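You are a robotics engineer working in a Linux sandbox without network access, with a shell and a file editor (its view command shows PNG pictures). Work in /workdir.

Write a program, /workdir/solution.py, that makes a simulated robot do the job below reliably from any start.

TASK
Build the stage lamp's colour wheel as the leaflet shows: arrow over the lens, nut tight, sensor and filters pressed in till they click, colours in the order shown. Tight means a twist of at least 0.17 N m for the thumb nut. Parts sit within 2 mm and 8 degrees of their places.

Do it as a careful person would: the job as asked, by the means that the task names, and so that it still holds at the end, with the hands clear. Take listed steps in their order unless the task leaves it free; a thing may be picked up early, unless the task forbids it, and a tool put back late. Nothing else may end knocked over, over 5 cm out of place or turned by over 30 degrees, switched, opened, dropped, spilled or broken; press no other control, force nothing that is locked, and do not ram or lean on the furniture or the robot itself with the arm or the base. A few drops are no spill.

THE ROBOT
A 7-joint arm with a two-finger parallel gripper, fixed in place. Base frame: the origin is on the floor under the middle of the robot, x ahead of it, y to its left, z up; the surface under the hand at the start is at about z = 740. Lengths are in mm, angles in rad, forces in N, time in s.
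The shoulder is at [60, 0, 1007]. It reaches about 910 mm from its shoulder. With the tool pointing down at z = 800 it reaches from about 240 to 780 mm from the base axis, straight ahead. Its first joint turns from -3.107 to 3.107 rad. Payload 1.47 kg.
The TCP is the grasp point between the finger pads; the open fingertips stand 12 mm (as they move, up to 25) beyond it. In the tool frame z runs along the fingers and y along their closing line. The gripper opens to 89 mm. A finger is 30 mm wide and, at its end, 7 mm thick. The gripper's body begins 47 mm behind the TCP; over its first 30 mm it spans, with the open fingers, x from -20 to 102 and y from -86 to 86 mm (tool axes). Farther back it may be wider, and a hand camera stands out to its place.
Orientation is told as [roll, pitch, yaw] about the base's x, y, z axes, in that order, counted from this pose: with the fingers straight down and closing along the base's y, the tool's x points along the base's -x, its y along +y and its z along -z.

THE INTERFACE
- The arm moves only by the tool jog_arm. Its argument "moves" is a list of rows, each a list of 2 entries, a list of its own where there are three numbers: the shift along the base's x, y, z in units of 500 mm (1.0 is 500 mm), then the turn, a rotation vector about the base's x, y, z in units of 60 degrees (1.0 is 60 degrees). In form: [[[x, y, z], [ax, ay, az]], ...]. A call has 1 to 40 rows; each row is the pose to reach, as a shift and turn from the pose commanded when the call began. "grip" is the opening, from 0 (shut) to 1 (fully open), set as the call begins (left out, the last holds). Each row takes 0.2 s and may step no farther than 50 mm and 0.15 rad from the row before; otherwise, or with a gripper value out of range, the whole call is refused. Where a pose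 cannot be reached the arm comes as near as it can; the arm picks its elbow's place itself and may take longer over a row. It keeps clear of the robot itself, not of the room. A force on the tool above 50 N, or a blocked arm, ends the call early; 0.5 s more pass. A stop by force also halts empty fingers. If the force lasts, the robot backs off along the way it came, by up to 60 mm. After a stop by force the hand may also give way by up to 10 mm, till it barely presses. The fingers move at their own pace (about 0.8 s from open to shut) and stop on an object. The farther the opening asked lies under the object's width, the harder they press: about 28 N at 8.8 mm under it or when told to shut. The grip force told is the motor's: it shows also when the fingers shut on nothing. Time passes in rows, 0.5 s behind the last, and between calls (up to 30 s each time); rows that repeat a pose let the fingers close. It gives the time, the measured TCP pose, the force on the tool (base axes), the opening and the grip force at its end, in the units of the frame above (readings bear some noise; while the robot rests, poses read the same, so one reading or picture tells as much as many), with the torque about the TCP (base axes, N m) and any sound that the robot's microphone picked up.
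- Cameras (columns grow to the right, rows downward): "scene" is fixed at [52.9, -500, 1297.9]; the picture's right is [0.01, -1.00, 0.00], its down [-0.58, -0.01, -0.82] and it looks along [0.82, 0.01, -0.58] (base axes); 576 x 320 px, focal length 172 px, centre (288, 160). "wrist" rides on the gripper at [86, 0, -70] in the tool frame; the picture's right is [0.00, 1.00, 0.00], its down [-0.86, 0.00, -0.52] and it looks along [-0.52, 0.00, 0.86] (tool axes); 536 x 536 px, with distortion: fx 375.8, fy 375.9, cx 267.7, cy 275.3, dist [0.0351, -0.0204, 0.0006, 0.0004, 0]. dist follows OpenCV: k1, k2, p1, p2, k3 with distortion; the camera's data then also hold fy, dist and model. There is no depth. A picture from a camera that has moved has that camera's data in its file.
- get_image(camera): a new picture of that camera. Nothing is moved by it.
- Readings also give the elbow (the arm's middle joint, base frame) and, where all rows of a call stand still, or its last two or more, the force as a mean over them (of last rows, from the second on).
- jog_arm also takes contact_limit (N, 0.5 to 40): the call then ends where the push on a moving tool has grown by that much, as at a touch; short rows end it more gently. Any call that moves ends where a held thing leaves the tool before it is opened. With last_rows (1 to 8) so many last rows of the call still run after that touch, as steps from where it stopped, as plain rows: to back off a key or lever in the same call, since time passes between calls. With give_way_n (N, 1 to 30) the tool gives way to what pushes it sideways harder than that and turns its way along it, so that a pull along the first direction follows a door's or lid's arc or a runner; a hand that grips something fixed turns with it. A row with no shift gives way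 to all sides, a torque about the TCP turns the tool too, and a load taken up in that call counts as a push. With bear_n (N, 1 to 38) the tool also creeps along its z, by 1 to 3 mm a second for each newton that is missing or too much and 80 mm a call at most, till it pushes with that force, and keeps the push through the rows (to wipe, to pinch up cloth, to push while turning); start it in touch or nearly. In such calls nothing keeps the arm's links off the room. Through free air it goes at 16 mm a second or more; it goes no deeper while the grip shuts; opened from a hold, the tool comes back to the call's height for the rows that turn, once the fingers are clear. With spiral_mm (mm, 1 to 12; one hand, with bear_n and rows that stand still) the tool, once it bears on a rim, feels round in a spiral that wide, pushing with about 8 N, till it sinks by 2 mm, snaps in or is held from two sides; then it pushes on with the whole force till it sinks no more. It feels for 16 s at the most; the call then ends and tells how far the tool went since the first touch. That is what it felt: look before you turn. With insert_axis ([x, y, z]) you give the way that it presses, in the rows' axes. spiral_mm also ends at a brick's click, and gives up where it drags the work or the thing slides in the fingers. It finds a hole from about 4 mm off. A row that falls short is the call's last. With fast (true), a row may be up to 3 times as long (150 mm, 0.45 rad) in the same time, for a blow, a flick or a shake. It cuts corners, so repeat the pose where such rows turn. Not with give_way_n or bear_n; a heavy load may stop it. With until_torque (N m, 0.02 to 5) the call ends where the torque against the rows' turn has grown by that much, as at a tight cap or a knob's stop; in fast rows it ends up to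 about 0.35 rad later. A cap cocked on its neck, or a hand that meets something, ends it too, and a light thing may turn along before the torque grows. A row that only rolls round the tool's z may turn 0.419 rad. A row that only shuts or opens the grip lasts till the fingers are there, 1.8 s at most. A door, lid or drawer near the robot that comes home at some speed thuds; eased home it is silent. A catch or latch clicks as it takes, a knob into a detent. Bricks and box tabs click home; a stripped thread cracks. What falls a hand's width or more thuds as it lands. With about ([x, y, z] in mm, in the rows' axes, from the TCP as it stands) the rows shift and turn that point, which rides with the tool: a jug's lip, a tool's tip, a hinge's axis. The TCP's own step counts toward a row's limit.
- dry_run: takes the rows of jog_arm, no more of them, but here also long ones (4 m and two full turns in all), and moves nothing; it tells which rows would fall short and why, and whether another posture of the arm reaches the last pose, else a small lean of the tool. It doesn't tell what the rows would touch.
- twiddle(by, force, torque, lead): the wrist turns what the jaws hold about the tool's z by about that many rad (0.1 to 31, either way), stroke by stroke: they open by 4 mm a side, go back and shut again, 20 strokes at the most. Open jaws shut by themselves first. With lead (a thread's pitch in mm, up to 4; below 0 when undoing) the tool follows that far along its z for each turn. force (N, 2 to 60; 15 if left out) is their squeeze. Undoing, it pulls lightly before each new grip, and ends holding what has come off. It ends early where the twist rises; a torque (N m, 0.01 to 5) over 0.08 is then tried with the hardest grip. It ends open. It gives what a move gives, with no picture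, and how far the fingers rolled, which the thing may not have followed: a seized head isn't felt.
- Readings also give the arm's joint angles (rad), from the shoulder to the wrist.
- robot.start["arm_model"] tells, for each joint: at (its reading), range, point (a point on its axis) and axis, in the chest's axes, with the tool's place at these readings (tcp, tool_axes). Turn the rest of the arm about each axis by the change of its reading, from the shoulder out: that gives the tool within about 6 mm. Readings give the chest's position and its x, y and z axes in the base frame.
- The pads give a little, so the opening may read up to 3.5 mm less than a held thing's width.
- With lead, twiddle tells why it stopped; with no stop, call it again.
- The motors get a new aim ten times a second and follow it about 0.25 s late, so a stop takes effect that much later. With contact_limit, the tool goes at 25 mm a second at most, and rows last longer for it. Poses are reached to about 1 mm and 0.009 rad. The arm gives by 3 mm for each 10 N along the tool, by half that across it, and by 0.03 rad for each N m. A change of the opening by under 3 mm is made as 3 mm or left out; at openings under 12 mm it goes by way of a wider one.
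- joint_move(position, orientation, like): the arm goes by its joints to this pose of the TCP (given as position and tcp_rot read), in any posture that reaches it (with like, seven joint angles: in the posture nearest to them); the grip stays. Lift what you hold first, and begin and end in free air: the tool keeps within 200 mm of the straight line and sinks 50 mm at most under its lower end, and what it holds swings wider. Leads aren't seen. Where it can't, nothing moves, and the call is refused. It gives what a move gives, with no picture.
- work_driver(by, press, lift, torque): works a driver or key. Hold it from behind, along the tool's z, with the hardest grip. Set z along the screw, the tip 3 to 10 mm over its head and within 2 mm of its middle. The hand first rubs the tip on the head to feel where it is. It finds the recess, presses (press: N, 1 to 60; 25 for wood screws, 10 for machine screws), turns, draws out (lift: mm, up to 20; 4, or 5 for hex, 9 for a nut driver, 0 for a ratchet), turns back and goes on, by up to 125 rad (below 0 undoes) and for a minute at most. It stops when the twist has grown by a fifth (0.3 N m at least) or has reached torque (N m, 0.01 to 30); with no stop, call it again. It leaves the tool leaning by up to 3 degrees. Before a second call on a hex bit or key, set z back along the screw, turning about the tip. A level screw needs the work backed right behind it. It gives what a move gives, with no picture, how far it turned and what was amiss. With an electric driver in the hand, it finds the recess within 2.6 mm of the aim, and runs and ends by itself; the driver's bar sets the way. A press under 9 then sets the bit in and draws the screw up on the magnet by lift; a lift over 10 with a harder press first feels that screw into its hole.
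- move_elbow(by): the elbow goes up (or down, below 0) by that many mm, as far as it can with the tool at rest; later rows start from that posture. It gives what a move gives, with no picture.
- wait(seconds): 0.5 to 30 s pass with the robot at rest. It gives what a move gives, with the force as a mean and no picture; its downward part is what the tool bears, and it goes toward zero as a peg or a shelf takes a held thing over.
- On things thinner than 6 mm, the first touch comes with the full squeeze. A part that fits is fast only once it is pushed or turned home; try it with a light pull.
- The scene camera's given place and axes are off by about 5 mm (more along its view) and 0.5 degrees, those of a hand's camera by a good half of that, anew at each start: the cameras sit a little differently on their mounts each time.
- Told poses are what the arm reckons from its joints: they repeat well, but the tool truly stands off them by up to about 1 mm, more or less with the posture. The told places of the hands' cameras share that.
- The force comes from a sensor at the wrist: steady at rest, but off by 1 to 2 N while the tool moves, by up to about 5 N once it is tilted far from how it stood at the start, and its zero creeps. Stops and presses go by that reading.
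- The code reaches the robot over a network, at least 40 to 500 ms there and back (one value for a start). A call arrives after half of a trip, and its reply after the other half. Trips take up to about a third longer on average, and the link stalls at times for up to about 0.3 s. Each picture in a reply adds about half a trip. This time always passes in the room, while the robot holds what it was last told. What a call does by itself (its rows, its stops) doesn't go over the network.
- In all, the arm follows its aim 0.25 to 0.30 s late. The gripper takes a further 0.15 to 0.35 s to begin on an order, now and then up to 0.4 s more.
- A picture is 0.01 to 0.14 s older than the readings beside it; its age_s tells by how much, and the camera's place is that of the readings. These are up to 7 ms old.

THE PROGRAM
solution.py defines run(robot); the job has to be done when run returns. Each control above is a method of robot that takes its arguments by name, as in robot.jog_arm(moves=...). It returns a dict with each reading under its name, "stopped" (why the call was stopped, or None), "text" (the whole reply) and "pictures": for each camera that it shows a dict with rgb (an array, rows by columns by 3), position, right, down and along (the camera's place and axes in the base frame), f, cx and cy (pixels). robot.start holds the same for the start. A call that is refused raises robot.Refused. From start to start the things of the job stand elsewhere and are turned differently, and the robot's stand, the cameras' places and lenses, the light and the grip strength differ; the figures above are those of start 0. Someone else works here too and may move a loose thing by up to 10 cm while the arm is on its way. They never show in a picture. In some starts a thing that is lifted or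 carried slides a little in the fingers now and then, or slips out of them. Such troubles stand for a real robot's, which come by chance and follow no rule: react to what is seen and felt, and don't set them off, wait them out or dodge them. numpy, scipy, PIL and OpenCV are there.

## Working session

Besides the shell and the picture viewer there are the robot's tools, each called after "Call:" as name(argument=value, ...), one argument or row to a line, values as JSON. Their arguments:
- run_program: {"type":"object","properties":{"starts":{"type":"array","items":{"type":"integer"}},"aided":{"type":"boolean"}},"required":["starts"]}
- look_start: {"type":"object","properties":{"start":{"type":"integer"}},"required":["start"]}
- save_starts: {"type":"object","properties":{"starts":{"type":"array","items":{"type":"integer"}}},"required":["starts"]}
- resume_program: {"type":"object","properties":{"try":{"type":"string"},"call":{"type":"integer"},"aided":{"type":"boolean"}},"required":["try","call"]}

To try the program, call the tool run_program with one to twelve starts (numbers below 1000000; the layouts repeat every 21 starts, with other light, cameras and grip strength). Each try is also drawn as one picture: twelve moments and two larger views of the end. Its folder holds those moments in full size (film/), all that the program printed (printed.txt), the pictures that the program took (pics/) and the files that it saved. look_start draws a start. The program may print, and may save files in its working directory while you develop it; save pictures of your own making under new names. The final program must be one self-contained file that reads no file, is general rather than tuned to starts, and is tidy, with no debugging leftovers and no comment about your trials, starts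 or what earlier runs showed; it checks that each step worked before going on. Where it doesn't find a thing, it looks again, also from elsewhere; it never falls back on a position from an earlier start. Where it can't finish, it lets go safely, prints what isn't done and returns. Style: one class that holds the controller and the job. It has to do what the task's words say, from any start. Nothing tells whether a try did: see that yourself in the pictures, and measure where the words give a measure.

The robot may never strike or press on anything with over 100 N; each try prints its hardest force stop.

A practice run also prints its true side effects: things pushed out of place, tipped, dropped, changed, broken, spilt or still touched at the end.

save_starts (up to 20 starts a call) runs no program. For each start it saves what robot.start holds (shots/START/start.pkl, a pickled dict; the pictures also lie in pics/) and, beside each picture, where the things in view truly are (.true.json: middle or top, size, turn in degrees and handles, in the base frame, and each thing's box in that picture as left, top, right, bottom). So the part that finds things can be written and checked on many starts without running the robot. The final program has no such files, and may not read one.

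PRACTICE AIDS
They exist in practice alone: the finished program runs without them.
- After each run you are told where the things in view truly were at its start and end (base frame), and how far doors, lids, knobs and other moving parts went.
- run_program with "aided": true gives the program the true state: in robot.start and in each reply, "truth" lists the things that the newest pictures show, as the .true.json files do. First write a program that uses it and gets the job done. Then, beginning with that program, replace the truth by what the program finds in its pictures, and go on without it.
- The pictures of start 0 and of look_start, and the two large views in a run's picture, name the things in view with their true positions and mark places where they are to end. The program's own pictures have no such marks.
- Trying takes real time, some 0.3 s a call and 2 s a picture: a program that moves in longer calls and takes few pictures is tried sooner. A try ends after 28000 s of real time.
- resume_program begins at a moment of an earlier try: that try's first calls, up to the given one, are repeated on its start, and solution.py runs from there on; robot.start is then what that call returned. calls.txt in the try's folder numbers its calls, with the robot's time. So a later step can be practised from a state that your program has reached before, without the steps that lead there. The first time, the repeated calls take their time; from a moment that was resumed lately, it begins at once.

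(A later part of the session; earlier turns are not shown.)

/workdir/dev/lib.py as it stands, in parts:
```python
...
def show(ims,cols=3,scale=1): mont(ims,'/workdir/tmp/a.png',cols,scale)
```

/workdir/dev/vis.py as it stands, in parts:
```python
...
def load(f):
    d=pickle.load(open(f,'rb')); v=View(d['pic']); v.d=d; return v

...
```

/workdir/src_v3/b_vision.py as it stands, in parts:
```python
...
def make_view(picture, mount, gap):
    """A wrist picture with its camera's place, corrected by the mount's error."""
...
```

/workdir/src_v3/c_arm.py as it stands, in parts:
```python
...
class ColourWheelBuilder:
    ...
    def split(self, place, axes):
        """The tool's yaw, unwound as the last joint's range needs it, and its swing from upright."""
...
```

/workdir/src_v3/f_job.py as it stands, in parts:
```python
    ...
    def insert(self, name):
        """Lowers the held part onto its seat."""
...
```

```bash
cd /workdir && cat dev/vv.py | head -60; echo ------; cat dev/lib.py | head -60; echo -----; cat tmp/col.py | head -70; echo ----; cat tmp/col2.py | head -60; echo; cat dev/devtail.py; cat dev/full.py
```

```text
import sys; exec(open('/workdir/dev/lib.py').read())
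# vv.py cols scale run:n ...
ims=[]
for a in sys.argv[3:]:
    r,n=a.split(':'); d=pickle.load(open(f'/workdir/runs/{r}/v{int(n):03d}.pkl','rb')); im=np.ascontiguousarray((255*(d['pic']['rgb'][...,::-1]/255)**0.7).astype(np.uint8)); cv2.putText(im,a[4:],(5,25),0,0.8,(0,255,255),2); ims.append(im)
show(ims,int(sys.argv[1]),float(sys.argv[2]))
------
import sys,pickle,glob,os,re
os.environ['OMP_NUM_THREADS']='1'
sys.path.insert(0,'/workdir/dev')
exec("".join(open(f).read() for f in sorted(glob.glob("/workdir/src/*.py"))))
ColourWheelBuilder.debug=lambda self,*a: print(*a)
from mont import mont
np.set_printoptions(precision=2,suppress=True,linewidth=200)
def state(path): return pickle.load(open(path,'rb'))[0]
def vw(run,n,mount):
    d=pickle.load(open(f'/workdir/runs/{run}/v{n:03d}.pkl','rb')); v=make_view(d['pic'],mount,d['gap']); v.truth=d['truth']; return v
def crop(view,pts,half=None,size=500,gamma=0.7):
    px=project(view,pts); c=(px.min(0)+px.max(0))/2; half=half or np.ptp(px,axis=0).max()/2+12; k=size/(2*half)
    M=np.array([[k,0,-(c[0]-half)*k],[0,k,-(c[1]-half)*k]])
    im=cv2.warpAffine((255*(view.rgb[...,::-1]/255)**gamma).astype(np.uint8),M,(size,size),flags=cv2.INTER_CUBIC)
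    for p in px@M[:,:2].T+M[:,2]: cv2.circle(im,(int(round(p[0]*8)),int(round(p[1]*8))),8,(0,0,255),-1,cv2.LINE_AA,3)
    return im
def show(ims,cols=3,scale=1): mont(ims,'/workdir/tmp/a.png',cols,scale)
-----
exec(open('/workdir/dev/lib.py').read())
NAMES={'lens barrel':'barrel','clamp collar':'collar','thumb nut':'nut'}
rows=[]
for d in sorted(glob.glob('/workdir/runs/01[467]*')):
    try: s=state(d+'/state_prep.pkl')
    except: continue
    r=os.path.basename(d)
    for f in sorted(glob.glob(d+'/v*.pkl')):
        n=int(f[-7:-4]); v=vw(r,n,s['mount'])
        for t in v.truth or []:
            name=NAMES.get(t['name'],t['name'].split()[0]); sh=shape_of(name)
            if sh not in ROUND or t['tilt']>5: continue
            rad,bore,h=ROUND[sh]; p=np.r_[t['centre'][:2],t['centre'][2]-h/2,0]
            if abs(p[2]-740)>2 and not (name in WHEEL and abs(p[2]-795)<1.5): continue
            if not sample(v,carry(OUTLINES[sh][:,:3],p),v.clear).all(): continue
            p,share,_=fit_outline(v,OUTLINES[sh],level_frame,p,[2,2,1e-3,1e-3],(3,2))
            if share<0.6: continue
            rim=ring_colours(v,p,[(rad+bore)/2],h); ins=ring_colours(v,p,[.3*bore,.5*bore],h)
            m=cv2.erode(silhouette(v,carry(HULLS[sh],p)),np.ones((3,3)))>0
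            rows.append(dict(run=r,n=n,name=name,z=p[2],dist=np.linalg.norm(p[:3]-v.place),rim=np.median(rim,0),ins=np.median(ins,0),px=v.smooth[m][::3].astype(np.uint8),table=v.table))
pickle.dump(rows,open('/workdir/tmp/col.pkl','wb')); print(len(rows))
----
exec(open('/workdir/dev/lib.py').read())
rows=pickle.load(open('/workdir/tmp/col.pkl','rb'))
q=lambda a:np.percentile(a,[0,2,50,98,100])
def body(r):
    px=r['px'].astype(np.float32); h,s,b=tint(px/r['table'])
    ok=(px.max(1)<240)&(px.max(1)>50)&(s>0.15)
    if ok.sum()<5: ok=s>=0
    z=np.exp(1j*np.radians(h[ok])); m=z.mean(); d=np.angle(z/m)
    return np.degrees(np.angle(m)+np.median(d)),np.median(s[ok]),np.median(b[ok]),ok.mean()
for name in WHEEL+['nut','collar','barrel']:
    R=[r for r in rows if r['name']==name]; c=HUES.get(name,40)
    t=np.array([tint(r['rim']) for r in R]); i=np.array([tint(r['ins']) for r in R]); B=np.array([body(r) for r in R])
    w=lambda h:(h-c+180)%360-180+c
    print(name,len(R),'rim h',q(w(t[:,0])).round(),'s',q(t[:,1]),'b',q(t[:,2]),'in',q(i[:,2]))
    print('      body h',q(w(B[:,0])).round(),'s',q(B[:,1]),'b',q(B[:,2]),'ok',q(B[:,3]))



# ======================= development only =======================
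import pickle, time, os
np.set_printoptions(precision=2, suppress=True, linewidth=200, legacy='1.25')
NAMES={'lens barrel':'barrel','clamp collar':'collar','thumb nut':'nut','motor plate':'plate','wheel disc':'disc','wheel sensor':'sensor'}
class Spy:
    def __init__(s,r,n=0): s.r=r; s.n=n; s.start=r.start; s.T={}; s.t=0; s.log=open('log.txt','w'); s.Refused=r.Refused
    def __getattr__(s,k):
        f=getattr(s.r,k)
        def g(**kw):
            o=f(**kw); s.n+=1
            for x in o.get('truth') or []: s.T[NAMES.get(x['name'],x['name'].split()[0])]=x
            if k=='get_image':
                pickle.dump(dict(pic=o['pictures'][kw['camera']],gap=s.gap,truth=o.get('truth')),open('v%03d.pkl'%s.n,'wb')); print('#%d image'%s.n,file=s.log)
            elif k!='dry_run':
                s.t=o['clock']; s.gap=o['finger_gap']
                known={'stopped','text','clock','position','tcp_rot','contact_force','mean force','moment','finger_gap','grasp_force','joint angles','elbow',"joints allow a turn about the tool's z of",'chest position','chest axes','truth','pictures'}
                extra={a:b for a,b in o.items() if a not in known}
                lines=[l for l in o['text'].split('\n') if l.split(':')[0] not in known and l.split(':')[0] not in extra and l!=o['stopped']]
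                opt={a:(round(b,2) if isinstance(b,float) else b) for a,b in kw.items() if a not in('moves','position','orientation','like')}
                print('#%d %.0fs %s%s %s p%s r%s F%s gap %s/%s q%s %s %s %s'%(s.n,s.t,k[:5],len(kw.get('moves',[])) or '',opt or '',o['position'],o['tcp_rot'],o['contact_force'],o['finger_gap'],o['grasp_force'],np.round(o['joint angles'],1),(o['stopped'] or '')[:130],extra or '',lines or ''),file=s.log)
            s.log.flush()
            return o
        return g
def say(b,*a):
    print('#%d %.0fs'%(b.robot.n,b.robot.t),*a,file=b.robot.log); b.robot.log.flush()
def save(b,tag):
    d={k:v for k,v in b.__dict__.items() if k not in('robot','reply')}; d['shapes']={k:(v.kind,v.lie) for k,v in b.shapes.items()}
    pickle.dump((d,b.robot.n),open(f'state_{tag}.pkl','wb')); say(b,'STATE',tag)
def restore(robot,path):
    st,n=pickle.load(open(path,'rb')); b=ColourWheelBuilder.__new__(ColourWheelBuilder); b.__dict__.update(st); b.shapes={k:SHAPES[v] for k,v in b.shapes.items()}; b.robot=Spy(robot,n); b.robot.gap=b.gap; return b
def start(robot):
    r=Spy(robot); r.gap=88.8; return ColourWheelBuilder(r)
def trace(*names):
    for name in names:
        def mk(f,name):
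            def g(self,*a,**k):
                say(self,'>',name,*[x for x in a if isinstance(x,(str,int,float))]); return f(self,*a,**k)
            return g
        setattr(ColourWheelBuilder,name,mk(getattr(ColourWheelBuilder,name),name))
ColourWheelBuilder.debug=lambda self,*a: say(self,*a)
def _after(name,tag):
    f=getattr(ColourWheelBuilder,name,None)
    def g(self,*a): r=f(self,*a); save(self,tag(*a)); return r
    setattr(ColourWheelBuilder,name,g)
_after('prepare',lambda *a:'prep'); _after('fit',lambda n,*a:n)
trace('fit','bring_near','set_down','tip_up','search')
def run(robot):
    start(robot).build()
```

```bash
cd /workdir && cat runs/040_start72/pics/005_wrist.json; ls runs/040_start72/pics | grep png | tr '\n' ' '; ls runs | wc -l; du -sh runs
```

```text
{"position": [565.7, 219.6, 1180.5], "right": [0.4011, -0.916, 0.0041], "down": [-0.9143, -0.4007, -0.0591], "along": [0.0558, 0.0199, -0.9982], "f": 375.8, "cx": 267.7, "cy": 275.3, "fy": 375.9, "dist": [0.0351, -0.0204, 0.0006, 0.0004, 0], "model": "radial", "age_s": 0.096}000_scene.png 000_wrist.png 002_wrist.png 005_wrist.png 007_wrist.png 009_wrist.png 012_wrist.png 014_wrist.png 017_wrist.png 019_wrist.png 022_wrist.png 024_wrist.png 026_wrist.png 029_wrist.png 031_wrist.png 051_wrist.png 054_wrist.png 058_wrist.png 061_wrist.png 065_wrist.png 070_wrist.png 073_wrist.png 075_wrist.png 079_wrist.png 081_wrist.png 083_wrist.png 086_wrist.png 090_wrist.png 092_wrist.png 094_wrist.png 097_wrist.png 099_wrist.png 101_wrist.png 105_wrist.png 107_wrist.png 109_wrist.png 111_wrist.png 113_wrist.png 116_wrist.png 118_wrist.png 120_wrist.png 122_wrist.png 126_wrist.png 128_wrist.png 130_wrist.png 133_wrist.png 135_wrist.png 137_wrist.png 146_wrist.png 148_wrist.png 150_wrist.png 154_wrist.png 156_wrist.png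 158_wrist.png 160_wrist.png 164_wrist.png 166_wrist.png 168_wrist.png 171_wrist.png 173_wrist.png 176_wrist.png 181_wrist.png 183_wrist.png 185_wrist.png 187_wrist.png 189_wrist.png 191_wrist.png 193_wrist.png 195_wrist.png 198_wrist.png 202_wrist.png 204_wrist.png 206_wrist.png 208_wrist.png 210_wrist.png 212_wrist.png 221_wrist.png 223_wrist.png 225_wrist.png 228_wrist.png 231_wrist.png 233_wrist.png 235_wrist.png 239_wrist.png 241_wrist.png 243_wrist.png 246_wrist.png 258_wrist.png 264_wrist.png 267_wrist.png 278_wrist.png 281_wrist.png 293_wrist.png 307_wrist.png 313_wrist.png 316_wrist.png 336_wrist.png 339_wrist.png 350_wrist.png 357_wrist.png 360_wrist.png 373_wrist.png 376_wrist.png 380_wrist.png 384_wrist.png 390_wrist.png 394_wrist.png 397_wrist.png 402_wrist.png 404_wrist.png 406_wrist.png 409_wrist.png 414_wrist.png 417_wrist.png 437_wrist.png 440_wrist.png 444_wrist.png 447_wrist.png 468_wrist.png 471_wrist.png 475_wrist.png 478_wrist.png 498_wrist.png 501_wrist.png 505_wrist.png 508_wrist.png 527_wrist.png 530_wrist.png 534_wrist.png 538_wrist.png 562_wrist.png 565_wrist.png 570_wrist.png 572_wrist.png 574_wrist.png 577_wrist.png 579_wrist.png 581_wrist.png 583_wrist.png 586_wrist.png 588_wrist.png 590_wrist.png 592_wrist.png 594_wrist.png 596_wrist.png 598_wrist.png 600_wrist.png 602_wrist.png 605_wrist.png 607_wrist.png 609_wrist.png 612_wrist.png 614_wrist.png 616_wrist.png 624_wrist.png 626_wrist.png 628_wrist.png 631_wrist.png 633_wrist.png 635_wrist.png 637_wrist.png 641_wrist.png 643_wrist.png 645_wrist.png 648_wrist.png 650_wrist.png 652_wrist.png 654_wrist.png 656_wrist.png 658_wrist.png 660_wrist.png 662_wrist.png 664_wrist.png 673_wrist.png 675_wrist.png 677_wrist.png 680_wrist.png 682_wrist.png 684_wrist.png 686_wrist.png 688_wrist.png 690_wrist.png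 692_wrist.png 694_wrist.png 696_wrist.png 698_wrist.png 700_wrist.png 702_wrist.png 704_wrist.png 708_wrist.png 710_wrist.png 712_wrist.png 715_wrist.png 726_wrist.png 728_wrist.png 730_wrist.png 733_wrist.png 735_wrist.png 737_wrist.png 739_wrist.png 743_wrist.png 745_wrist.png 747_wrist.png 750_wrist.png 752_wrist.png 754_wrist.png 756_wrist.png 758_wrist.png 760_wrist.png 762_wrist.png 764_wrist.png 766_wrist.png 770_wrist.png 779_wrist.png 781_wrist.png 783_wrist.png 786_wrist.png 788_wrist.png 790_wrist.png 792_wrist.png 794_wrist.png 796_wrist.png 798_wrist.png 800_wrist.png 802_wrist.png 804_wrist.png 806_wrist.png 808_wrist.png 810_wrist.png 814_wrist.png 816_wrist.png 818_wrist.png 820_wrist.png 822_wrist.png 824_wrist.png 826_wrist.png 828_wrist.png 830_wrist.png 838_wrist.png 840_wrist.png 842_wrist.png 845_wrist.png 847_wrist.png 849_wrist.png 851_wrist.png 855_wrist.png 857_wrist.png 859_wrist.png 862_wrist.png 864_wrist.png 866_wrist.png 868_wrist.png 870_wrist.png 872_wrist.png 874_wrist.png 876_wrist.png 878_wrist.png 886_wrist.png 888_wrist.png 890_wrist.png 893_wrist.png 895_wrist.png 898_wrist.png 900_wrist.png 902_wrist.png 904_wrist.png 906_wrist.png 908_wrist.png 910_wrist.png 912_wrist.png 914_wrist.png 916_wrist.png 918_wrist.png 921_wrist.png 923_wrist.png 925_wrist.png 934_wrist.png 936_wrist.png 938_wrist.png 941_wrist.png 943_wrist.png 945_wrist.png 947_wrist.png 950_wrist.png 952_wrist.png 954_wrist.png 957_wrist.png 959_wrist.png 961_wrist.png 963_wrist.png 965_wrist.png 967_wrist.png 969_wrist.png 971_wrist.png 973_wrist.png 122
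8.3G	runs
```

```bash
cd /workdir && cat > tmp/pv.py <<'EOF'
import json
exec(open('/workdir/dev/lib.py').read())
from PIL import Image
def pic(run,n):
    f=f'/workdir/runs/{run}/pics/{n:03d}_wrist'
    d=json.load(open(f+'.json')); d['rgb']=np.array(Image.open(f+'.png').convert('RGB')); return d
def pview(run,n,mount=np.zeros(6),gap=88.8): return make_view(pic(run,n),mount,gap)
def lab(run,ns,cols=4,scale=0.6):
    ims=[]
    for n in ns:
        im=np.ascontiguousarray(pic(run,n)['rgb'][...,::-1]); cv2.putText(im,str(n),(5,25),0,0.8,(0,255,255),2); ims.append(im)
    show(ims,cols,scale)
EOF
python3 -c "
exec(open('/workdir/tmp/pv.py').read())
lab('040_start72',[2,5,7,9,51,54,58,61,65,70,73,75,565,570,572,574])
"; cat dev/mont.py
```

```text
import cv2,numpy as np,sys
def mont(files,out,cols=3,scale=1.0,flip=False):
    ims=[cv2.imread(f) if isinstance(f,str) else f for f in files]
    h=max(i.shape[0] for i in ims);w=max(i.shape[1] for i in ims)
    ims=[cv2.copyMakeBorder(i,0,h-i.shape[0],0,w-i.shape[1],0) for i in ims]
    while len(ims)%cols: ims.append(np.zeros_like(ims[0]))
    m=np.vstack([np.hstack(ims[r:r+cols]) for r in range(0,len(ims),cols)])
    if scale!=1: m=cv2.resize(m,None,fx=scale,fy=scale,interpolation=cv2.INTER_AREA if scale<1 else cv2.INTER_CUBIC)
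    cv2.imwrite(out,m)
if __name__=='__main__':
    mont(sys.argv[3:],'/workdir/tmp/a.png',int(sys.argv[1]),float(sys.argv[2]))
```

View /workdir/tmp/a.png

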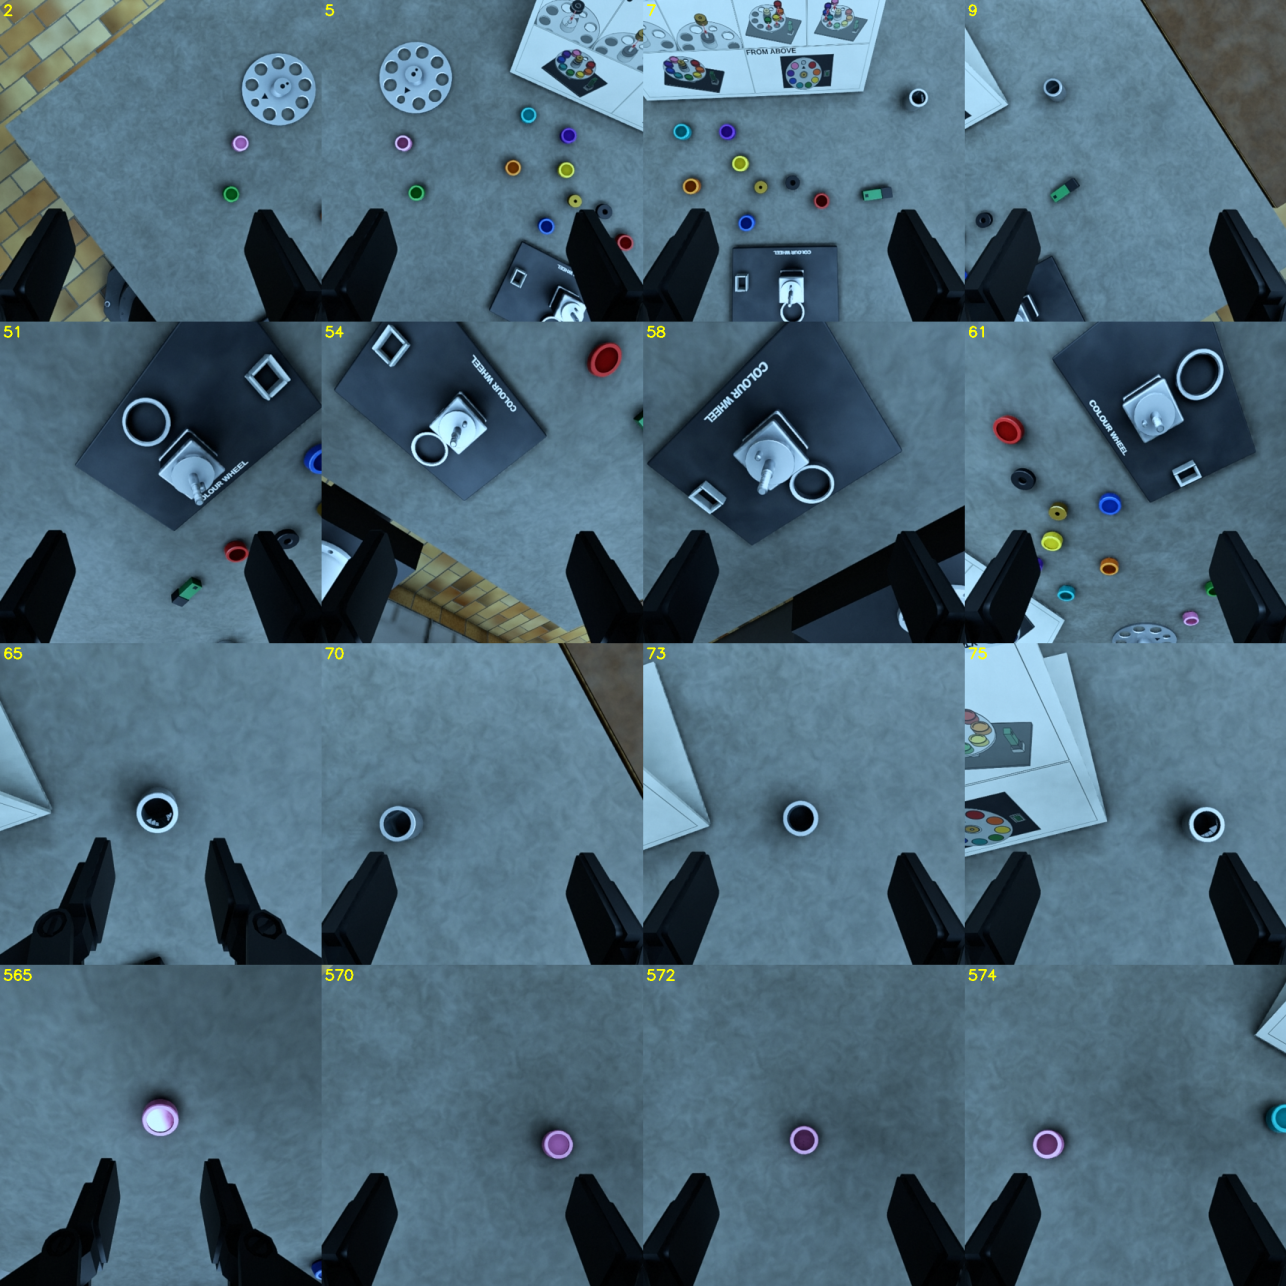

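```bash
cd /workdir && cat > tmp/c1.py <<'EOF'
exec(open('/workdir/tmp/pv.py').read())
for n in [2,5,7,9,65,70,73,75,565,570,572,574]:
    v=pview('040_start72',n,gap=88.8 if n not in (65,565) else 48)
    px=v.smooth[::4,::4][v.clear[::4,::4]>0]; med=np.median(px,0)
    g=(np.ptp(px,axis=1)<0.3*px.max(1))&(px.min(1)>35)&(px.min(1)<185)
    print(n,'table_colour',v.table,'median',med,'sat %.2f'%(np.ptp(med)/med.max()),'grey share %.3f'%g.mean())
# cast over all starts seen
import collections
rows={}
for d in sorted(glob.glob('/workdir/runs/0*_start*')):
    s=int(d.split('start')[-1]); 
    fs=sorted(glob.glob(d+'/pics/*_wrist.png'))
    if s in rows or len(fs)<20: continue
    meds=[np.median(np.array(Image.open(f).convert('RGB'))[:300:4,::4].reshape(-1,3),0) for f in fs[8:60:3]]
    meds=np.array(meds); ch=meds/meds.sum(1,keepdims=True); m=np.median(ch,0)
    rows[s]=(np.ptp(m)/m.max(),m/m[1],np.percentile(meds[:,1],[0,50,100]),os.path.basename(d))
for s,r in sorted(rows.items(),key=lambda kv:-kv[1][0])[:20]: print(s,'%.2f'%r[0],r[1],r[2],r[3])
print(len(rows))
print(np.percentile([r[1][0] for r in rows.values()],[0,5,50,95,100]),np.percentile([r[1][2] for r in rows.values()],[0,5,50,95,100]),np.percentile([r[2][1] for r in rows.values()],[0,5,50,95,100]))
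EOF
python3 tmp/c1.py; nproc; ls shots | tr '\n' ' '
```

```text
2 table_colour [123.84 132.59 108.15] median [ 88.06 118.39 133.95] sat 0.34 grey share 0.156
5 table_colour [147.71 170.73 204.03] median [ 86.35 117.68 135.73] sat 0.36 grey share 0.008
7 table_colour [144.74 175.68 197.7 ] median [ 95.39 129.11 148.63] sat 0.36 grey share 0.022
9 table_colour [80.03 80.08 74.36] median [ 96.63 130.93 150.54] sat 0.36 grey share 0.186
65 table_colour [181.74 229.9  254.6 ] median [ 90.89 124.09 143.73] sat 0.37 grey share 0.002
70 table_colour [77.42 77.99 72.5 ] median [ 94.22 127.62 146.96] sat 0.36 grey share 0.064
73 table_colour [162.49 204.03 229.39] median [ 94.49 128.09 147.83] sat 0.36 grey share 0.000
75 table_colour [134.19 150.31 128.65] median [ 95.02 128.66 148.35] sat 0.36 grey share 0.012
565 table_colour [178.01 168.35 228.62] median [ 82.83 112.42 129.88] sat 0.36 grey share 0.003
570 table_colour [137.37 150.52 143.73] median [ 79.38 108.02 124.26] sat 0.36 grey share 0.001
572 table_colour [184.34 170.08 237.87] median [ 77.63 105.7  121.39] sat 0.36 grey share 0.002
574 table_colour [177.05 170.45 227.14] median [ 81.23 110.23 126.35] sat 0.36 grey share 0.002
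72 0.36 [0.74 1.   1.15] [ 84. 116. 135.] 040_start72
44 0.19 [0.86 1.   1.06] [ 71. 116. 159.] 034_start44
17 0.16 [0.87 1.   1.04] [ 79.  95. 120.] 022_start17
66 0.16 [0.88 1.   1.04] [ 87. 102. 144.] 039_start66
68 0.16 [0.88 1.   1.05] [ 64. 118. 188.] 039_start68
45 0.16 [0.87 1.   1.03] [ 77.   94.5 142. ] 034_start45
43 0.16 [0.87 1.   1.03] [ 62.  108.5 141. ] 034_start43
36 0.16 [0.87 1.   1.03] [ 72.  100.5 125. ] 036_start36
42 0.15 [0.89 1.   1.06] [ 81.  112.5 178. ] 034_start42
35 0.15 [0.88 1.   1.05] [ 74.   96.5 150. ] 036_start35
81 0.15 [0.88 1.   1.04] [ 80.   96.5 125. ] 040_start81
50 0.15 [0.86 1.   1.02] [ 84.  106.5 144. ] 034_start50
18 0.15 [0.89 1.   1.04] [ 58.  97. 113.] 022_start18
52 0.15 [0.89 1.   1.05] [ 69. 115. 164.] 034_start52
71 0.15 [0.88 1.   1.03] [ 84. 108. 148.] 040_start71
6 0.15 [0.89 1.   1.04] [116.  151.5 171. ] 017_start6
63 0.14 [0.89 1.   1.04] [ 73.   96.5 120. ] 039_start63
58 0.14 [0.89 1.   1.04] [ 66.  117.5 146. ] 039_start58
37 0.14 [0.89 1.   1.04] [100. 114. 134.] 036_start37
47 0.14 [0.89 1.   1.04] [ 83. 113. 150.] 034_start47
75
[0.74 0.87 0.9  0.94 0.96] [0.97 0.99 1.02 1.05 1.15] [ 92.5   94.85 109.5  130.95 151.5 ]
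2
0 1 10 11 12 13 14 15 16 17 18 19 2 3 4 5 6 7 8 9 
```

Call:
save_starts(
  starts=[1000,1001,1002,1003,1004,1005,1006,1007,1008,1009,1010,1011,1012,1013,1014,1015,1016,1017,1018,1019],
)

```text
shots/1000: start.pkl, pics/000_scene.true.json, pics/000_wrist.true.json
shots/1001: start.pkl, pics/000_scene.true.json, pics/000_wrist.true.json
shots/1002: start.pkl, pics/000_scene.true.json, pics/000_wrist.true.json
shots/1003: start.pkl, pics/000_scene.true.json, pics/000_wrist.true.json
shots/1004: start.pkl, pics/000_scene.true.json, pics/000_wrist.true.json
shots/1005: start.pkl, pics/000_scene.true.json, pics/000_wrist.true.json
shots/1006: start.pkl, pics/000_scene.true.json, pics/000_wrist.true.json
shots/1007: start.pkl, pics/000_scene.true.json, pics/000_wrist.true.json
shots/1008: start.pkl, pics/000_scene.true.json, pics/000_wrist.true.json
shots/1009: start.pkl, pics/000_scene.true.json, pics/000_wrist.true.json
shots/1010: start.pkl, pics/000_scene.true.json, pics/000_wrist.true.json
shots/1011: start.pkl, pics/000_scene.true.json, pics/000_wrist.true.json
shots/1012: start.pkl, pics/000_scene.true.json, pics/000_wrist.true.json
shots/1013: start.pkl, pics/000_scene.true.json, pics/000_wrist.true.json
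shots/1014: start.pkl, pics/000_scene.true.json, pics/000_wrist.true.json
shots/1015: start.pkl, pics/000_scene.true.json, pics/000_wrist.true.json
shots/1016: start.pkl, pics/000_scene.true.json, pics/000_wrist.true.json
shots/1017: start.pkl, pics/000_scene.true.json, pics/000_wrist.true.json
shots/1018: start.pkl, pics/000_scene.true.json, pics/000_wrist.true.json
shots/1019: start.pkl, pics/000_scene.true.json, pics/000_wrist.true.json
```

```bash
cd /workdir; ls shots/1000 shots/1000/pics
```

```text
shots/1000:
pics
start.pkl

shots/1000/pics:
000_scene.json
000_scene.png
000_scene.true.json
000_wrist.json
000_wrist.png
000_wrist.true.json
```

Call:
save_starts(
  starts=[1020,1021,1022,1023,1024,1025,1026,1027,1028,1029,1030,1031,1032,1033,1034,1035,1036,1037,1038,1039],
)

```text
shots/1020: start.pkl, pics/000_scene.true.json, pics/000_wrist.true.json
shots/1021: start.pkl, pics/000_scene.true.json, pics/000_wrist.true.json
shots/1022: start.pkl, pics/000_scene.true.json, pics/000_wrist.true.json
shots/1023: start.pkl, pics/000_scene.true.json, pics/000_wrist.true.json
shots/1024: start.pkl, pics/000_scene.true.json, pics/000_wrist.true.json
shots/1025: start.pkl, pics/000_scene.true.json, pics/000_wrist.true.json
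shots/1026: start.pkl, pics/000_scene.true.json, pics/000_wrist.true.json
shots/1027: start.pkl, pics/000_scene.true.json, pics/000_wrist.true.json
shots/1028: start.pkl, pics/000_scene.true.json, pics/000_wrist.true.json
shots/1029: start.pkl, pics/000_scene.true.json, pics/000_wrist.true.json
shots/1030: start.pkl, pics/000_scene.true.json, pics/000_wrist.true.json
shots/1031: start.pkl, pics/000_scene.true.json, pics/000_wrist.true.json
shots/1032: start.pkl, pics/000_scene.true.json, pics/000_wrist.true.json
shots/1033: start.pkl, pics/000_scene.true.json, pics/000_wrist.true.json
shots/1034: start.pkl, pics/000_scene.true.json, pics/000_wrist.true.json
shots/1035: start.pkl, pics/000_scene.true.json, pics/000_wrist.true.json
shots/1036: start.pkl, pics/000_scene.true.json, pics/000_wrist.true.json
shots/1037: start.pkl, pics/000_scene.true.json, pics/000_wrist.true.json
shots/1038: start.pkl, pics/000_scene.true.json, pics/000_wrist.true.json
shots/1039: start.pkl, pics/000_scene.true.json, pics/000_wrist.true.json
```

Call:
save_starts(
  starts=[1040,1041,1042,1043,1044,1045,1046,1047,1048,1049,1050,1051,1052,1053,1054,1055,1056,1057,1058,1059],
)

```text
shots/1040: start.pkl, pics/000_scene.true.json, pics/000_wrist.true.json
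shots/1041: start.pkl, pics/000_scene.true.json, pics/000_wrist.true.json
shots/1042: start.pkl, pics/000_scene.true.json, pics/000_wrist.true.json
shots/1043: start.pkl, pics/000_scene.true.json, pics/000_wrist.true.json
shots/1044: start.pkl, pics/000_scene.true.json, pics/000_wrist.true.json
shots/1045: start.pkl, pics/000_scene.true.json, pics/000_wrist.true.json
shots/1046: start.pkl, pics/000_scene.true.json, pics/000_wrist.true.json
shots/1047: start.pkl, pics/000_scene.true.json, pics/000_wrist.true.json
shots/1048: start.pkl, pics/000_scene.true.json, pics/000_wrist.true.json
shots/1049: start.pkl, pics/000_scene.true.json, pics/000_wrist.true.json
shots/1050: start.pkl, pics/000_scene.true.json, pics/000_wrist.true.json
shots/1051: start.pkl, pics/000_scene.true.json, pics/000_wrist.true.json
shots/1052: start.pkl, pics/000_scene.true.json, pics/000_wrist.true.json
shots/1053: start.pkl, pics/000_scene.true.json, pics/000_wrist.true.json
shots/1054: start.pkl, pics/000_scene.true.json, pics/000_wrist.true.json
shots/1055: start.pkl, pics/000_scene.true.json, pics/000_wrist.true.json
shots/1056: start.pkl, pics/000_scene.true.json, pics/000_wrist.true.json
shots/1057: start.pkl, pics/000_scene.true.json, pics/000_wrist.true.json
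shots/1058: start.pkl, pics/000_scene.true.json, pics/000_wrist.true.json
shots/1059: start.pkl, pics/000_scene.true.json, pics/000_wrist.true.json
```

Call:
save_starts(
  starts=[1060,1061,1062,1063,1064,1065,1066,1067,1068,1069,1070,1071,1072,1073,1074,1075,1076,1077,1078,1079],
)

```text
shots/1060: start.pkl, pics/000_scene.true.json, pics/000_wrist.true.json
shots/1061: start.pkl, pics/000_scene.true.json, pics/000_wrist.true.json
shots/1062: start.pkl, pics/000_scene.true.json, pics/000_wrist.true.json
shots/1063: start.pkl, pics/000_scene.true.json, pics/000_wrist.true.json
shots/1064: start.pkl, pics/000_scene.true.json, pics/000_wrist.true.json
shots/1065: start.pkl, pics/000_scene.true.json, pics/000_wrist.true.json
shots/1066: start.pkl, pics/000_scene.true.json, pics/000_wrist.true.json
shots/1067: start.pkl, pics/000_scene.true.json, pics/000_wrist.true.json
shots/1068: start.pkl, pics/000_scene.true.json, pics/000_wrist.true.json
shots/1069: start.pkl, pics/000_scene.true.json, pics/000_wrist.true.json
shots/1070: start.pkl, pics/000_scene.true.json, pics/000_wrist.true.json
shots/1071: start.pkl, pics/000_scene.true.json, pics/000_wrist.true.json
shots/1072: start.pkl, pics/000_scene.true.json, pics/000_wrist.true.json
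shots/1073: start.pkl, pics/000_scene.true.json, pics/000_wrist.true.json
shots/1074: start.pkl, pics/000_scene.true.json, pics/000_wrist.true.json
shots/1075: start.pkl, pics/000_scene.true.json, pics/000_wrist.true.json
shots/1076: start.pkl, pics/000_scene.true.json, pics/000_wrist.true.json
shots/1077: start.pkl, pics/000_scene.true.json, pics/000_wrist.true.json
shots/1078: start.pkl, pics/000_scene.true.json, pics/000_wrist.true.json
shots/1079: start.pkl, pics/000_scene.true.json, pics/000_wrist.true.json
```

Call:
save_starts(
  starts=[1080,1081,1082,1083,1084,1085,1086,1087,1088,1089,1090,1091,1092,1093,1094,1095,1096,1097,1098,1099],
)

```text
shots/1080: start.pkl, pics/000_scene.true.json, pics/000_wrist.true.json
shots/1081: start.pkl, pics/000_scene.true.json, pics/000_wrist.true.json
shots/1082: start.pkl, pics/000_scene.true.json, pics/000_wrist.true.json
shots/1083: start.pkl, pics/000_scene.true.json, pics/000_wrist.true.json
shots/1084: start.pkl, pics/000_scene.true.json, pics/000_wrist.true.json
shots/1085: start.pkl, pics/000_scene.true.json, pics/000_wrist.true.json
shots/1086: start.pkl, pics/000_scene.true.json, pics/000_wrist.true.json
shots/1087: start.pkl, pics/000_scene.true.json, pics/000_wrist.true.json
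shots/1088: start.pkl, pics/000_scene.true.json, pics/000_wrist.true.json
shots/1089: start.pkl, pics/000_scene.true.json, pics/000_wrist.true.json
shots/1090: start.pkl, pics/000_scene.true.json, pics/000_wrist.true.json
shots/1091: start.pkl, pics/000_scene.true.json, pics/000_wrist.true.json
shots/1092: start.pkl, pics/000_scene.true.json, pics/000_wrist.true.json
shots/1093: start.pkl, pics/000_scene.true.json, pics/000_wrist.true.json
shots/1094: start.pkl, pics/000_scene.true.json, pics/000_wrist.true.json
shots/1095: start.pkl, pics/000_scene.true.json, pics/000_wrist.true.json
shots/1096: start.pkl, pics/000_scene.true.json, pics/000_wrist.true.json
shots/1097: start.pkl, pics/000_scene.true.json, pics/000_wrist.true.json
shots/1098: start.pkl, pics/000_scene.true.json, pics/000_wrist.true.json
shots/1099: start.pkl, pics/000_scene.true.json, pics/000_wrist.true.json
```

Call:
save_starts(
  starts=[1100,1101,1102,1103,1104,1105,1106,1107,1108,1109,1110,1111,1112,1113,1114,1115,1116,1117,1118,1119],
)

```text
shots/1100: start.pkl, pics/000_scene.true.json, pics/000_wrist.true.json
shots/1101: start.pkl, pics/000_scene.true.json, pics/000_wrist.true.json
shots/1102: start.pkl, pics/000_scene.true.json, pics/000_wrist.true.json
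shots/1103: start.pkl, pics/000_scene.true.json, pics/000_wrist.true.json
shots/1104: start.pkl, pics/000_scene.true.json, pics/000_wrist.true.json
shots/1105: start.pkl, pics/000_scene.true.json, pics/000_wrist.true.json
shots/1106: start.pkl, pics/000_scene.true.json, pics/000_wrist.true.json
shots/1107: start.pkl, pics/000_scene.true.json, pics/000_wrist.true.json
shots/1108: start.pkl, pics/000_scene.true.json, pics/000_wrist.true.json
shots/1109: start.pkl, pics/000_scene.true.json, pics/000_wrist.true.json
shots/1110: start.pkl, pics/000_scene.true.json, pics/000_wrist.true.json
shots/1111: start.pkl, pics/000_scene.true.json, pics/000_wrist.true.json
shots/1112: start.pkl, pics/000_scene.true.json, pics/000_wrist.true.json
shots/1113: start.pkl, pics/000_scene.true.json, pics/000_wrist.true.json
shots/1114: start.pkl, pics/000_scene.true.json, pics/000_wrist.true.json
shots/1115: start.pkl, pics/000_scene.true.json, pics/000_wrist.true.json
shots/1116: start.pkl, pics/000_scene.true.json, pics/000_wrist.true.json
shots/1117: start.pkl, pics/000_scene.true.json, pics/000_wrist.true.json
shots/1118: start.pkl, pics/000_scene.true.json, pics/000_wrist.true.json
shots/1119: start.pkl, pics/000_scene.true.json, pics/000_wrist.true.json
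```

Call:
save_starts(
  starts=[1120,1121,1122,1123,1124,1125,1126,1127,1128,1129,1130,1131,1132,1133,1134,1135,1136,1137,1138,1139],
)

```text
shots/1120: start.pkl, pics/000_scene.true.json, pics/000_wrist.true.json
shots/1121: start.pkl, pics/000_scene.true.json, pics/000_wrist.true.json
shots/1122: start.pkl, pics/000_scene.true.json, pics/000_wrist.true.json
shots/1123: start.pkl, pics/000_scene.true.json, pics/000_wrist.true.json
shots/1124: start.pkl, pics/000_scene.true.json, pics/000_wrist.true.json
shots/1125: start.pkl, pics/000_scene.true.json, pics/000_wrist.true.json
shots/1126: start.pkl, pics/000_scene.true.json, pics/000_wrist.true.json
shots/1127: start.pkl, pics/000_scene.true.json, pics/000_wrist.true.json
shots/1128: start.pkl, pics/000_scene.true.json, pics/000_wrist.true.json
shots/1129: start.pkl, pics/000_scene.true.json, pics/000_wrist.true.json
shots/1130: start.pkl, pics/000_scene.true.json, pics/000_wrist.true.json
shots/1131: start.pkl, pics/000_scene.true.json, pics/000_wrist.true.json
shots/1132: start.pkl, pics/000_scene.true.json, pics/000_wrist.true.json
shots/1133: start.pkl, pics/000_scene.true.json, pics/000_wrist.true.json
shots/1134: start.pkl, pics/000_scene.true.json, pics/000_wrist.true.json
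shots/1135: start.pkl, pics/000_scene.true.json, pics/000_wrist.true.json
shots/1136: start.pkl, pics/000_scene.true.json, pics/000_wrist.true.json
shots/1137: start.pkl, pics/000_scene.true.json, pics/000_wrist.true.json
shots/1138: start.pkl, pics/000_scene.true.json, pics/000_wrist.true.json
shots/1139: start.pkl, pics/000_scene.true.json, pics/000_wrist.true.json
```

Call:
save_starts(
  starts=[1140,1141,1142,1143,1144,1145,1146,1147,1148,1149,1150,1151,1152,1153,1154,1155,1156,1157,1158,1159],
)

```text
shots/1140: start.pkl, pics/000_scene.true.json, pics/000_wrist.true.json
shots/1141: start.pkl, pics/000_scene.true.json, pics/000_wrist.true.json
shots/1142: start.pkl, pics/000_scene.true.json, pics/000_wrist.true.json
shots/1143: start.pkl, pics/000_scene.true.json, pics/000_wrist.true.json
shots/1144: start.pkl, pics/000_scene.true.json, pics/000_wrist.true.json
shots/1145: start.pkl, pics/000_scene.true.json, pics/000_wrist.true.json
shots/1146: start.pkl, pics/000_scene.true.json, pics/000_wrist.true.json
shots/1147: start.pkl, pics/000_scene.true.json, pics/000_wrist.true.json
shots/1148: start.pkl, pics/000_scene.true.json, pics/000_wrist.true.json
shots/1149: start.pkl, pics/000_scene.true.json, pics/000_wrist.true.json
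shots/1150: start.pkl, pics/000_scene.true.json, pics/000_wrist.true.json
shots/1151: start.pkl, pics/000_scene.true.json, pics/000_wrist.true.json
shots/1152: start.pkl, pics/000_scene.true.json, pics/000_wrist.true.json
shots/1153: start.pkl, pics/000_scene.true.json, pics/000_wrist.true.json
shots/1154: start.pkl, pics/000_scene.true.json, pics/000_wrist.true.json
shots/1155: start.pkl, pics/000_scene.true.json, pics/000_wrist.true.json
shots/1156: start.pkl, pics/000_scene.true.json, pics/000_wrist.true.json
shots/1157: start.pkl, pics/000_scene.true.json, pics/000_wrist.true.json
shots/1158: start.pkl, pics/000_scene.true.json, pics/000_wrist.true.json
shots/1159: start.pkl, pics/000_scene.true.json, pics/000_wrist.true.json
```

```bash
cd /workdir; cat > tmp/c2.py <<'EOF'
import glob,numpy as np,cv2,os,sys
from PIL import Image
sys.path.insert(0,'/workdir/dev'); from mont import mont
np.set_printoptions(precision=2,suppress=True,linewidth=200)
rows=[]
for d in sorted(glob.glob('/workdir/shots/1???')):
    im=np.array(Image.open(d+'/pics/000_wrist.png').convert('RGB')).astype(np.float32)
    sm=cv2.GaussianBlur(im,(0,0),2)[:330:3,::3].reshape(-1,3)+1
    sm=sm[sm.min(1)>25]
    uv=np.log(sm[:,[0,2]]/sm[:,[1]])
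    H,xe,ye=np.histogram2d(uv[:,0],uv[:,1],bins=100,range=[[-1,1],[-1,1]])
    H=cv2.GaussianBlur(H,(0,0),1); i,j=np.unravel_index(H.argmax(),H.shape)
    near=np.hypot(uv[:,0]-xe[i]-.01,uv[:,1]-ye[j]-.01)<0.06
    m=np.median(sm[near],0)
    noise=np.median(np.abs(im-cv2.GaussianBlur(im,(0,0),1.2))[:330])*1.48
    rows.append((int(os.path.basename(d)),m[0]/m[1],m[2]/m[1],m[1],near.mean(),noise,np.ptp(m)/m.max()))
R=np.array(rows); print(len(R))
for k,n in ((1,'r/g'),(2,'b/g'),(3,'g'),(4,'share'),(5,'noise'),(6,'sat')):
    o=np.argsort(R[:,k]); print(n,np.percentile(R[:,k],[0,2,10,50,90,98,100]),'low',R[o[:4],0].astype(int),'high',R[o[-6:],0].astype(int))
dist=np.hypot(np.log(R[:,1]/.9),np.log(R[:,2]/1.02))
for r in R[np.argsort(-dist)[:10]]: print(r)
EOF
python3 tmp/c2.py
```

```text
160
r/g [0.84 0.86 0.88 0.9  0.93 0.96 1.03] low [1020 1082 1024 1033] high [1068 1011 1001 1023 1152 1061]
b/g [0.93 0.98 1.   1.02 1.05 1.06 1.09] low [1037 1061 1127 1077] high [1091 1020 1043 1082 1129 1033]
g [ 76.57 101.18 108.9  125.23 146.01 161.19 174.86] low [1023 1006 1096 1116] high [1031 1034 1157 1122 1132 1042]
share [0.37 0.59 0.77 0.88 0.94 0.97 0.97] low [1049 1044 1068 1061] high [1079 1129 1136 1080 1037 1006]
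noise [0.92 0.94 1.02 1.36 2.17 2.36 2.43] low [1081 1045 1040 1026] high [1158 1137 1151 1049 1157 1054]
sat [0.01 0.05 0.08 0.12 0.16 0.18 0.21] low [1152 1023 1068 1118] high [1105 1024 1043 1020 1033 1082]
[1061.      1.03    0.96  125.33    0.59    1.91    0.06]
[1152.      1.      0.99  127.84    0.91    1.45    0.01]
[1037.      0.9     0.93  137.92    0.97    1.69    0.1 ]
[1020.      0.84    1.06  133.18    0.89    1.46    0.21]
[1082.      0.84    1.07  124.1     0.83    1.1     0.21]
[1033.      0.86    1.09  124.13    0.87    0.99    0.21]
[1023.      0.97    1.     76.57    0.89    1.99    0.03]
[1127.      0.94    0.97  116.55    0.6     1.07    0.06]
[1068.      0.95    0.99  138.32    0.59    1.43    0.05]
[1001.      0.96    1.01  126.93    0.85    1.36    0.05]
```

```bash
cd /workdir && python3 dev/mont.py 4 0.55 runs/040_start72/pics/000_wrist.png shots/1020/pics/000_wrist.png shots/1082/pics/000_wrist.png shots/1049/pics/000_wrist.png shots/1023/pics/000_wrist.png shots/1042/pics/000_wrist.png shots/1061/pics/000_wrist.png shots/1152/pics/000_wrist.png; grep -n "view.table\|table_colour\|make_view\|\.smooth\|\.rgb" src/*.py | cut -c1-170
```

```text
src/b_vision.py:5:def make_view(picture, mount, gap):
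src/b_vision.py:13:    view.smooth = cv2.GaussianBlur(view.rgb.astype(np.float32), (0, 0), 0.7)
src/b_vision.py:16:    view.table = table_colour(view)
src/b_vision.py:44:    mask = np.zeros(view.rgb.shape[:2], np.uint8)
src/b_vision.py:52:    view.clear = np.ones(view.rgb.shape[:2], np.uint8)
src/b_vision.py:66:    image = view.smooth if image is None else image
src/b_vision.py:141:    profile = cv2.remap(view.smooth, line[..., 0], line[..., 1], cv2.INTER_CUBIC)
src/b_vision.py:216:def table_colour(view):
src/b_vision.py:218:    pixels = view.smooth[::4, ::4][view.clear[::4, ::4] > 0]
src/b_vision.py:225:    hsv = cv2.cvtColor(np.asarray(colours / view.table, np.float32).reshape(-1, 1, 3), cv2.COLOR_RGB2HSV)
src/b_vision.py:232:    return tint(view, np.median(colours, axis=0) if len(colours) else view.table)
src/b_vision.py:238:    colours = view.smooth[inside > 0]
src/d_see.py:5:        return make_view(self.robot.get_image(camera="wrist")["pictures"]["wrist"], self.mount, self.gap)
```

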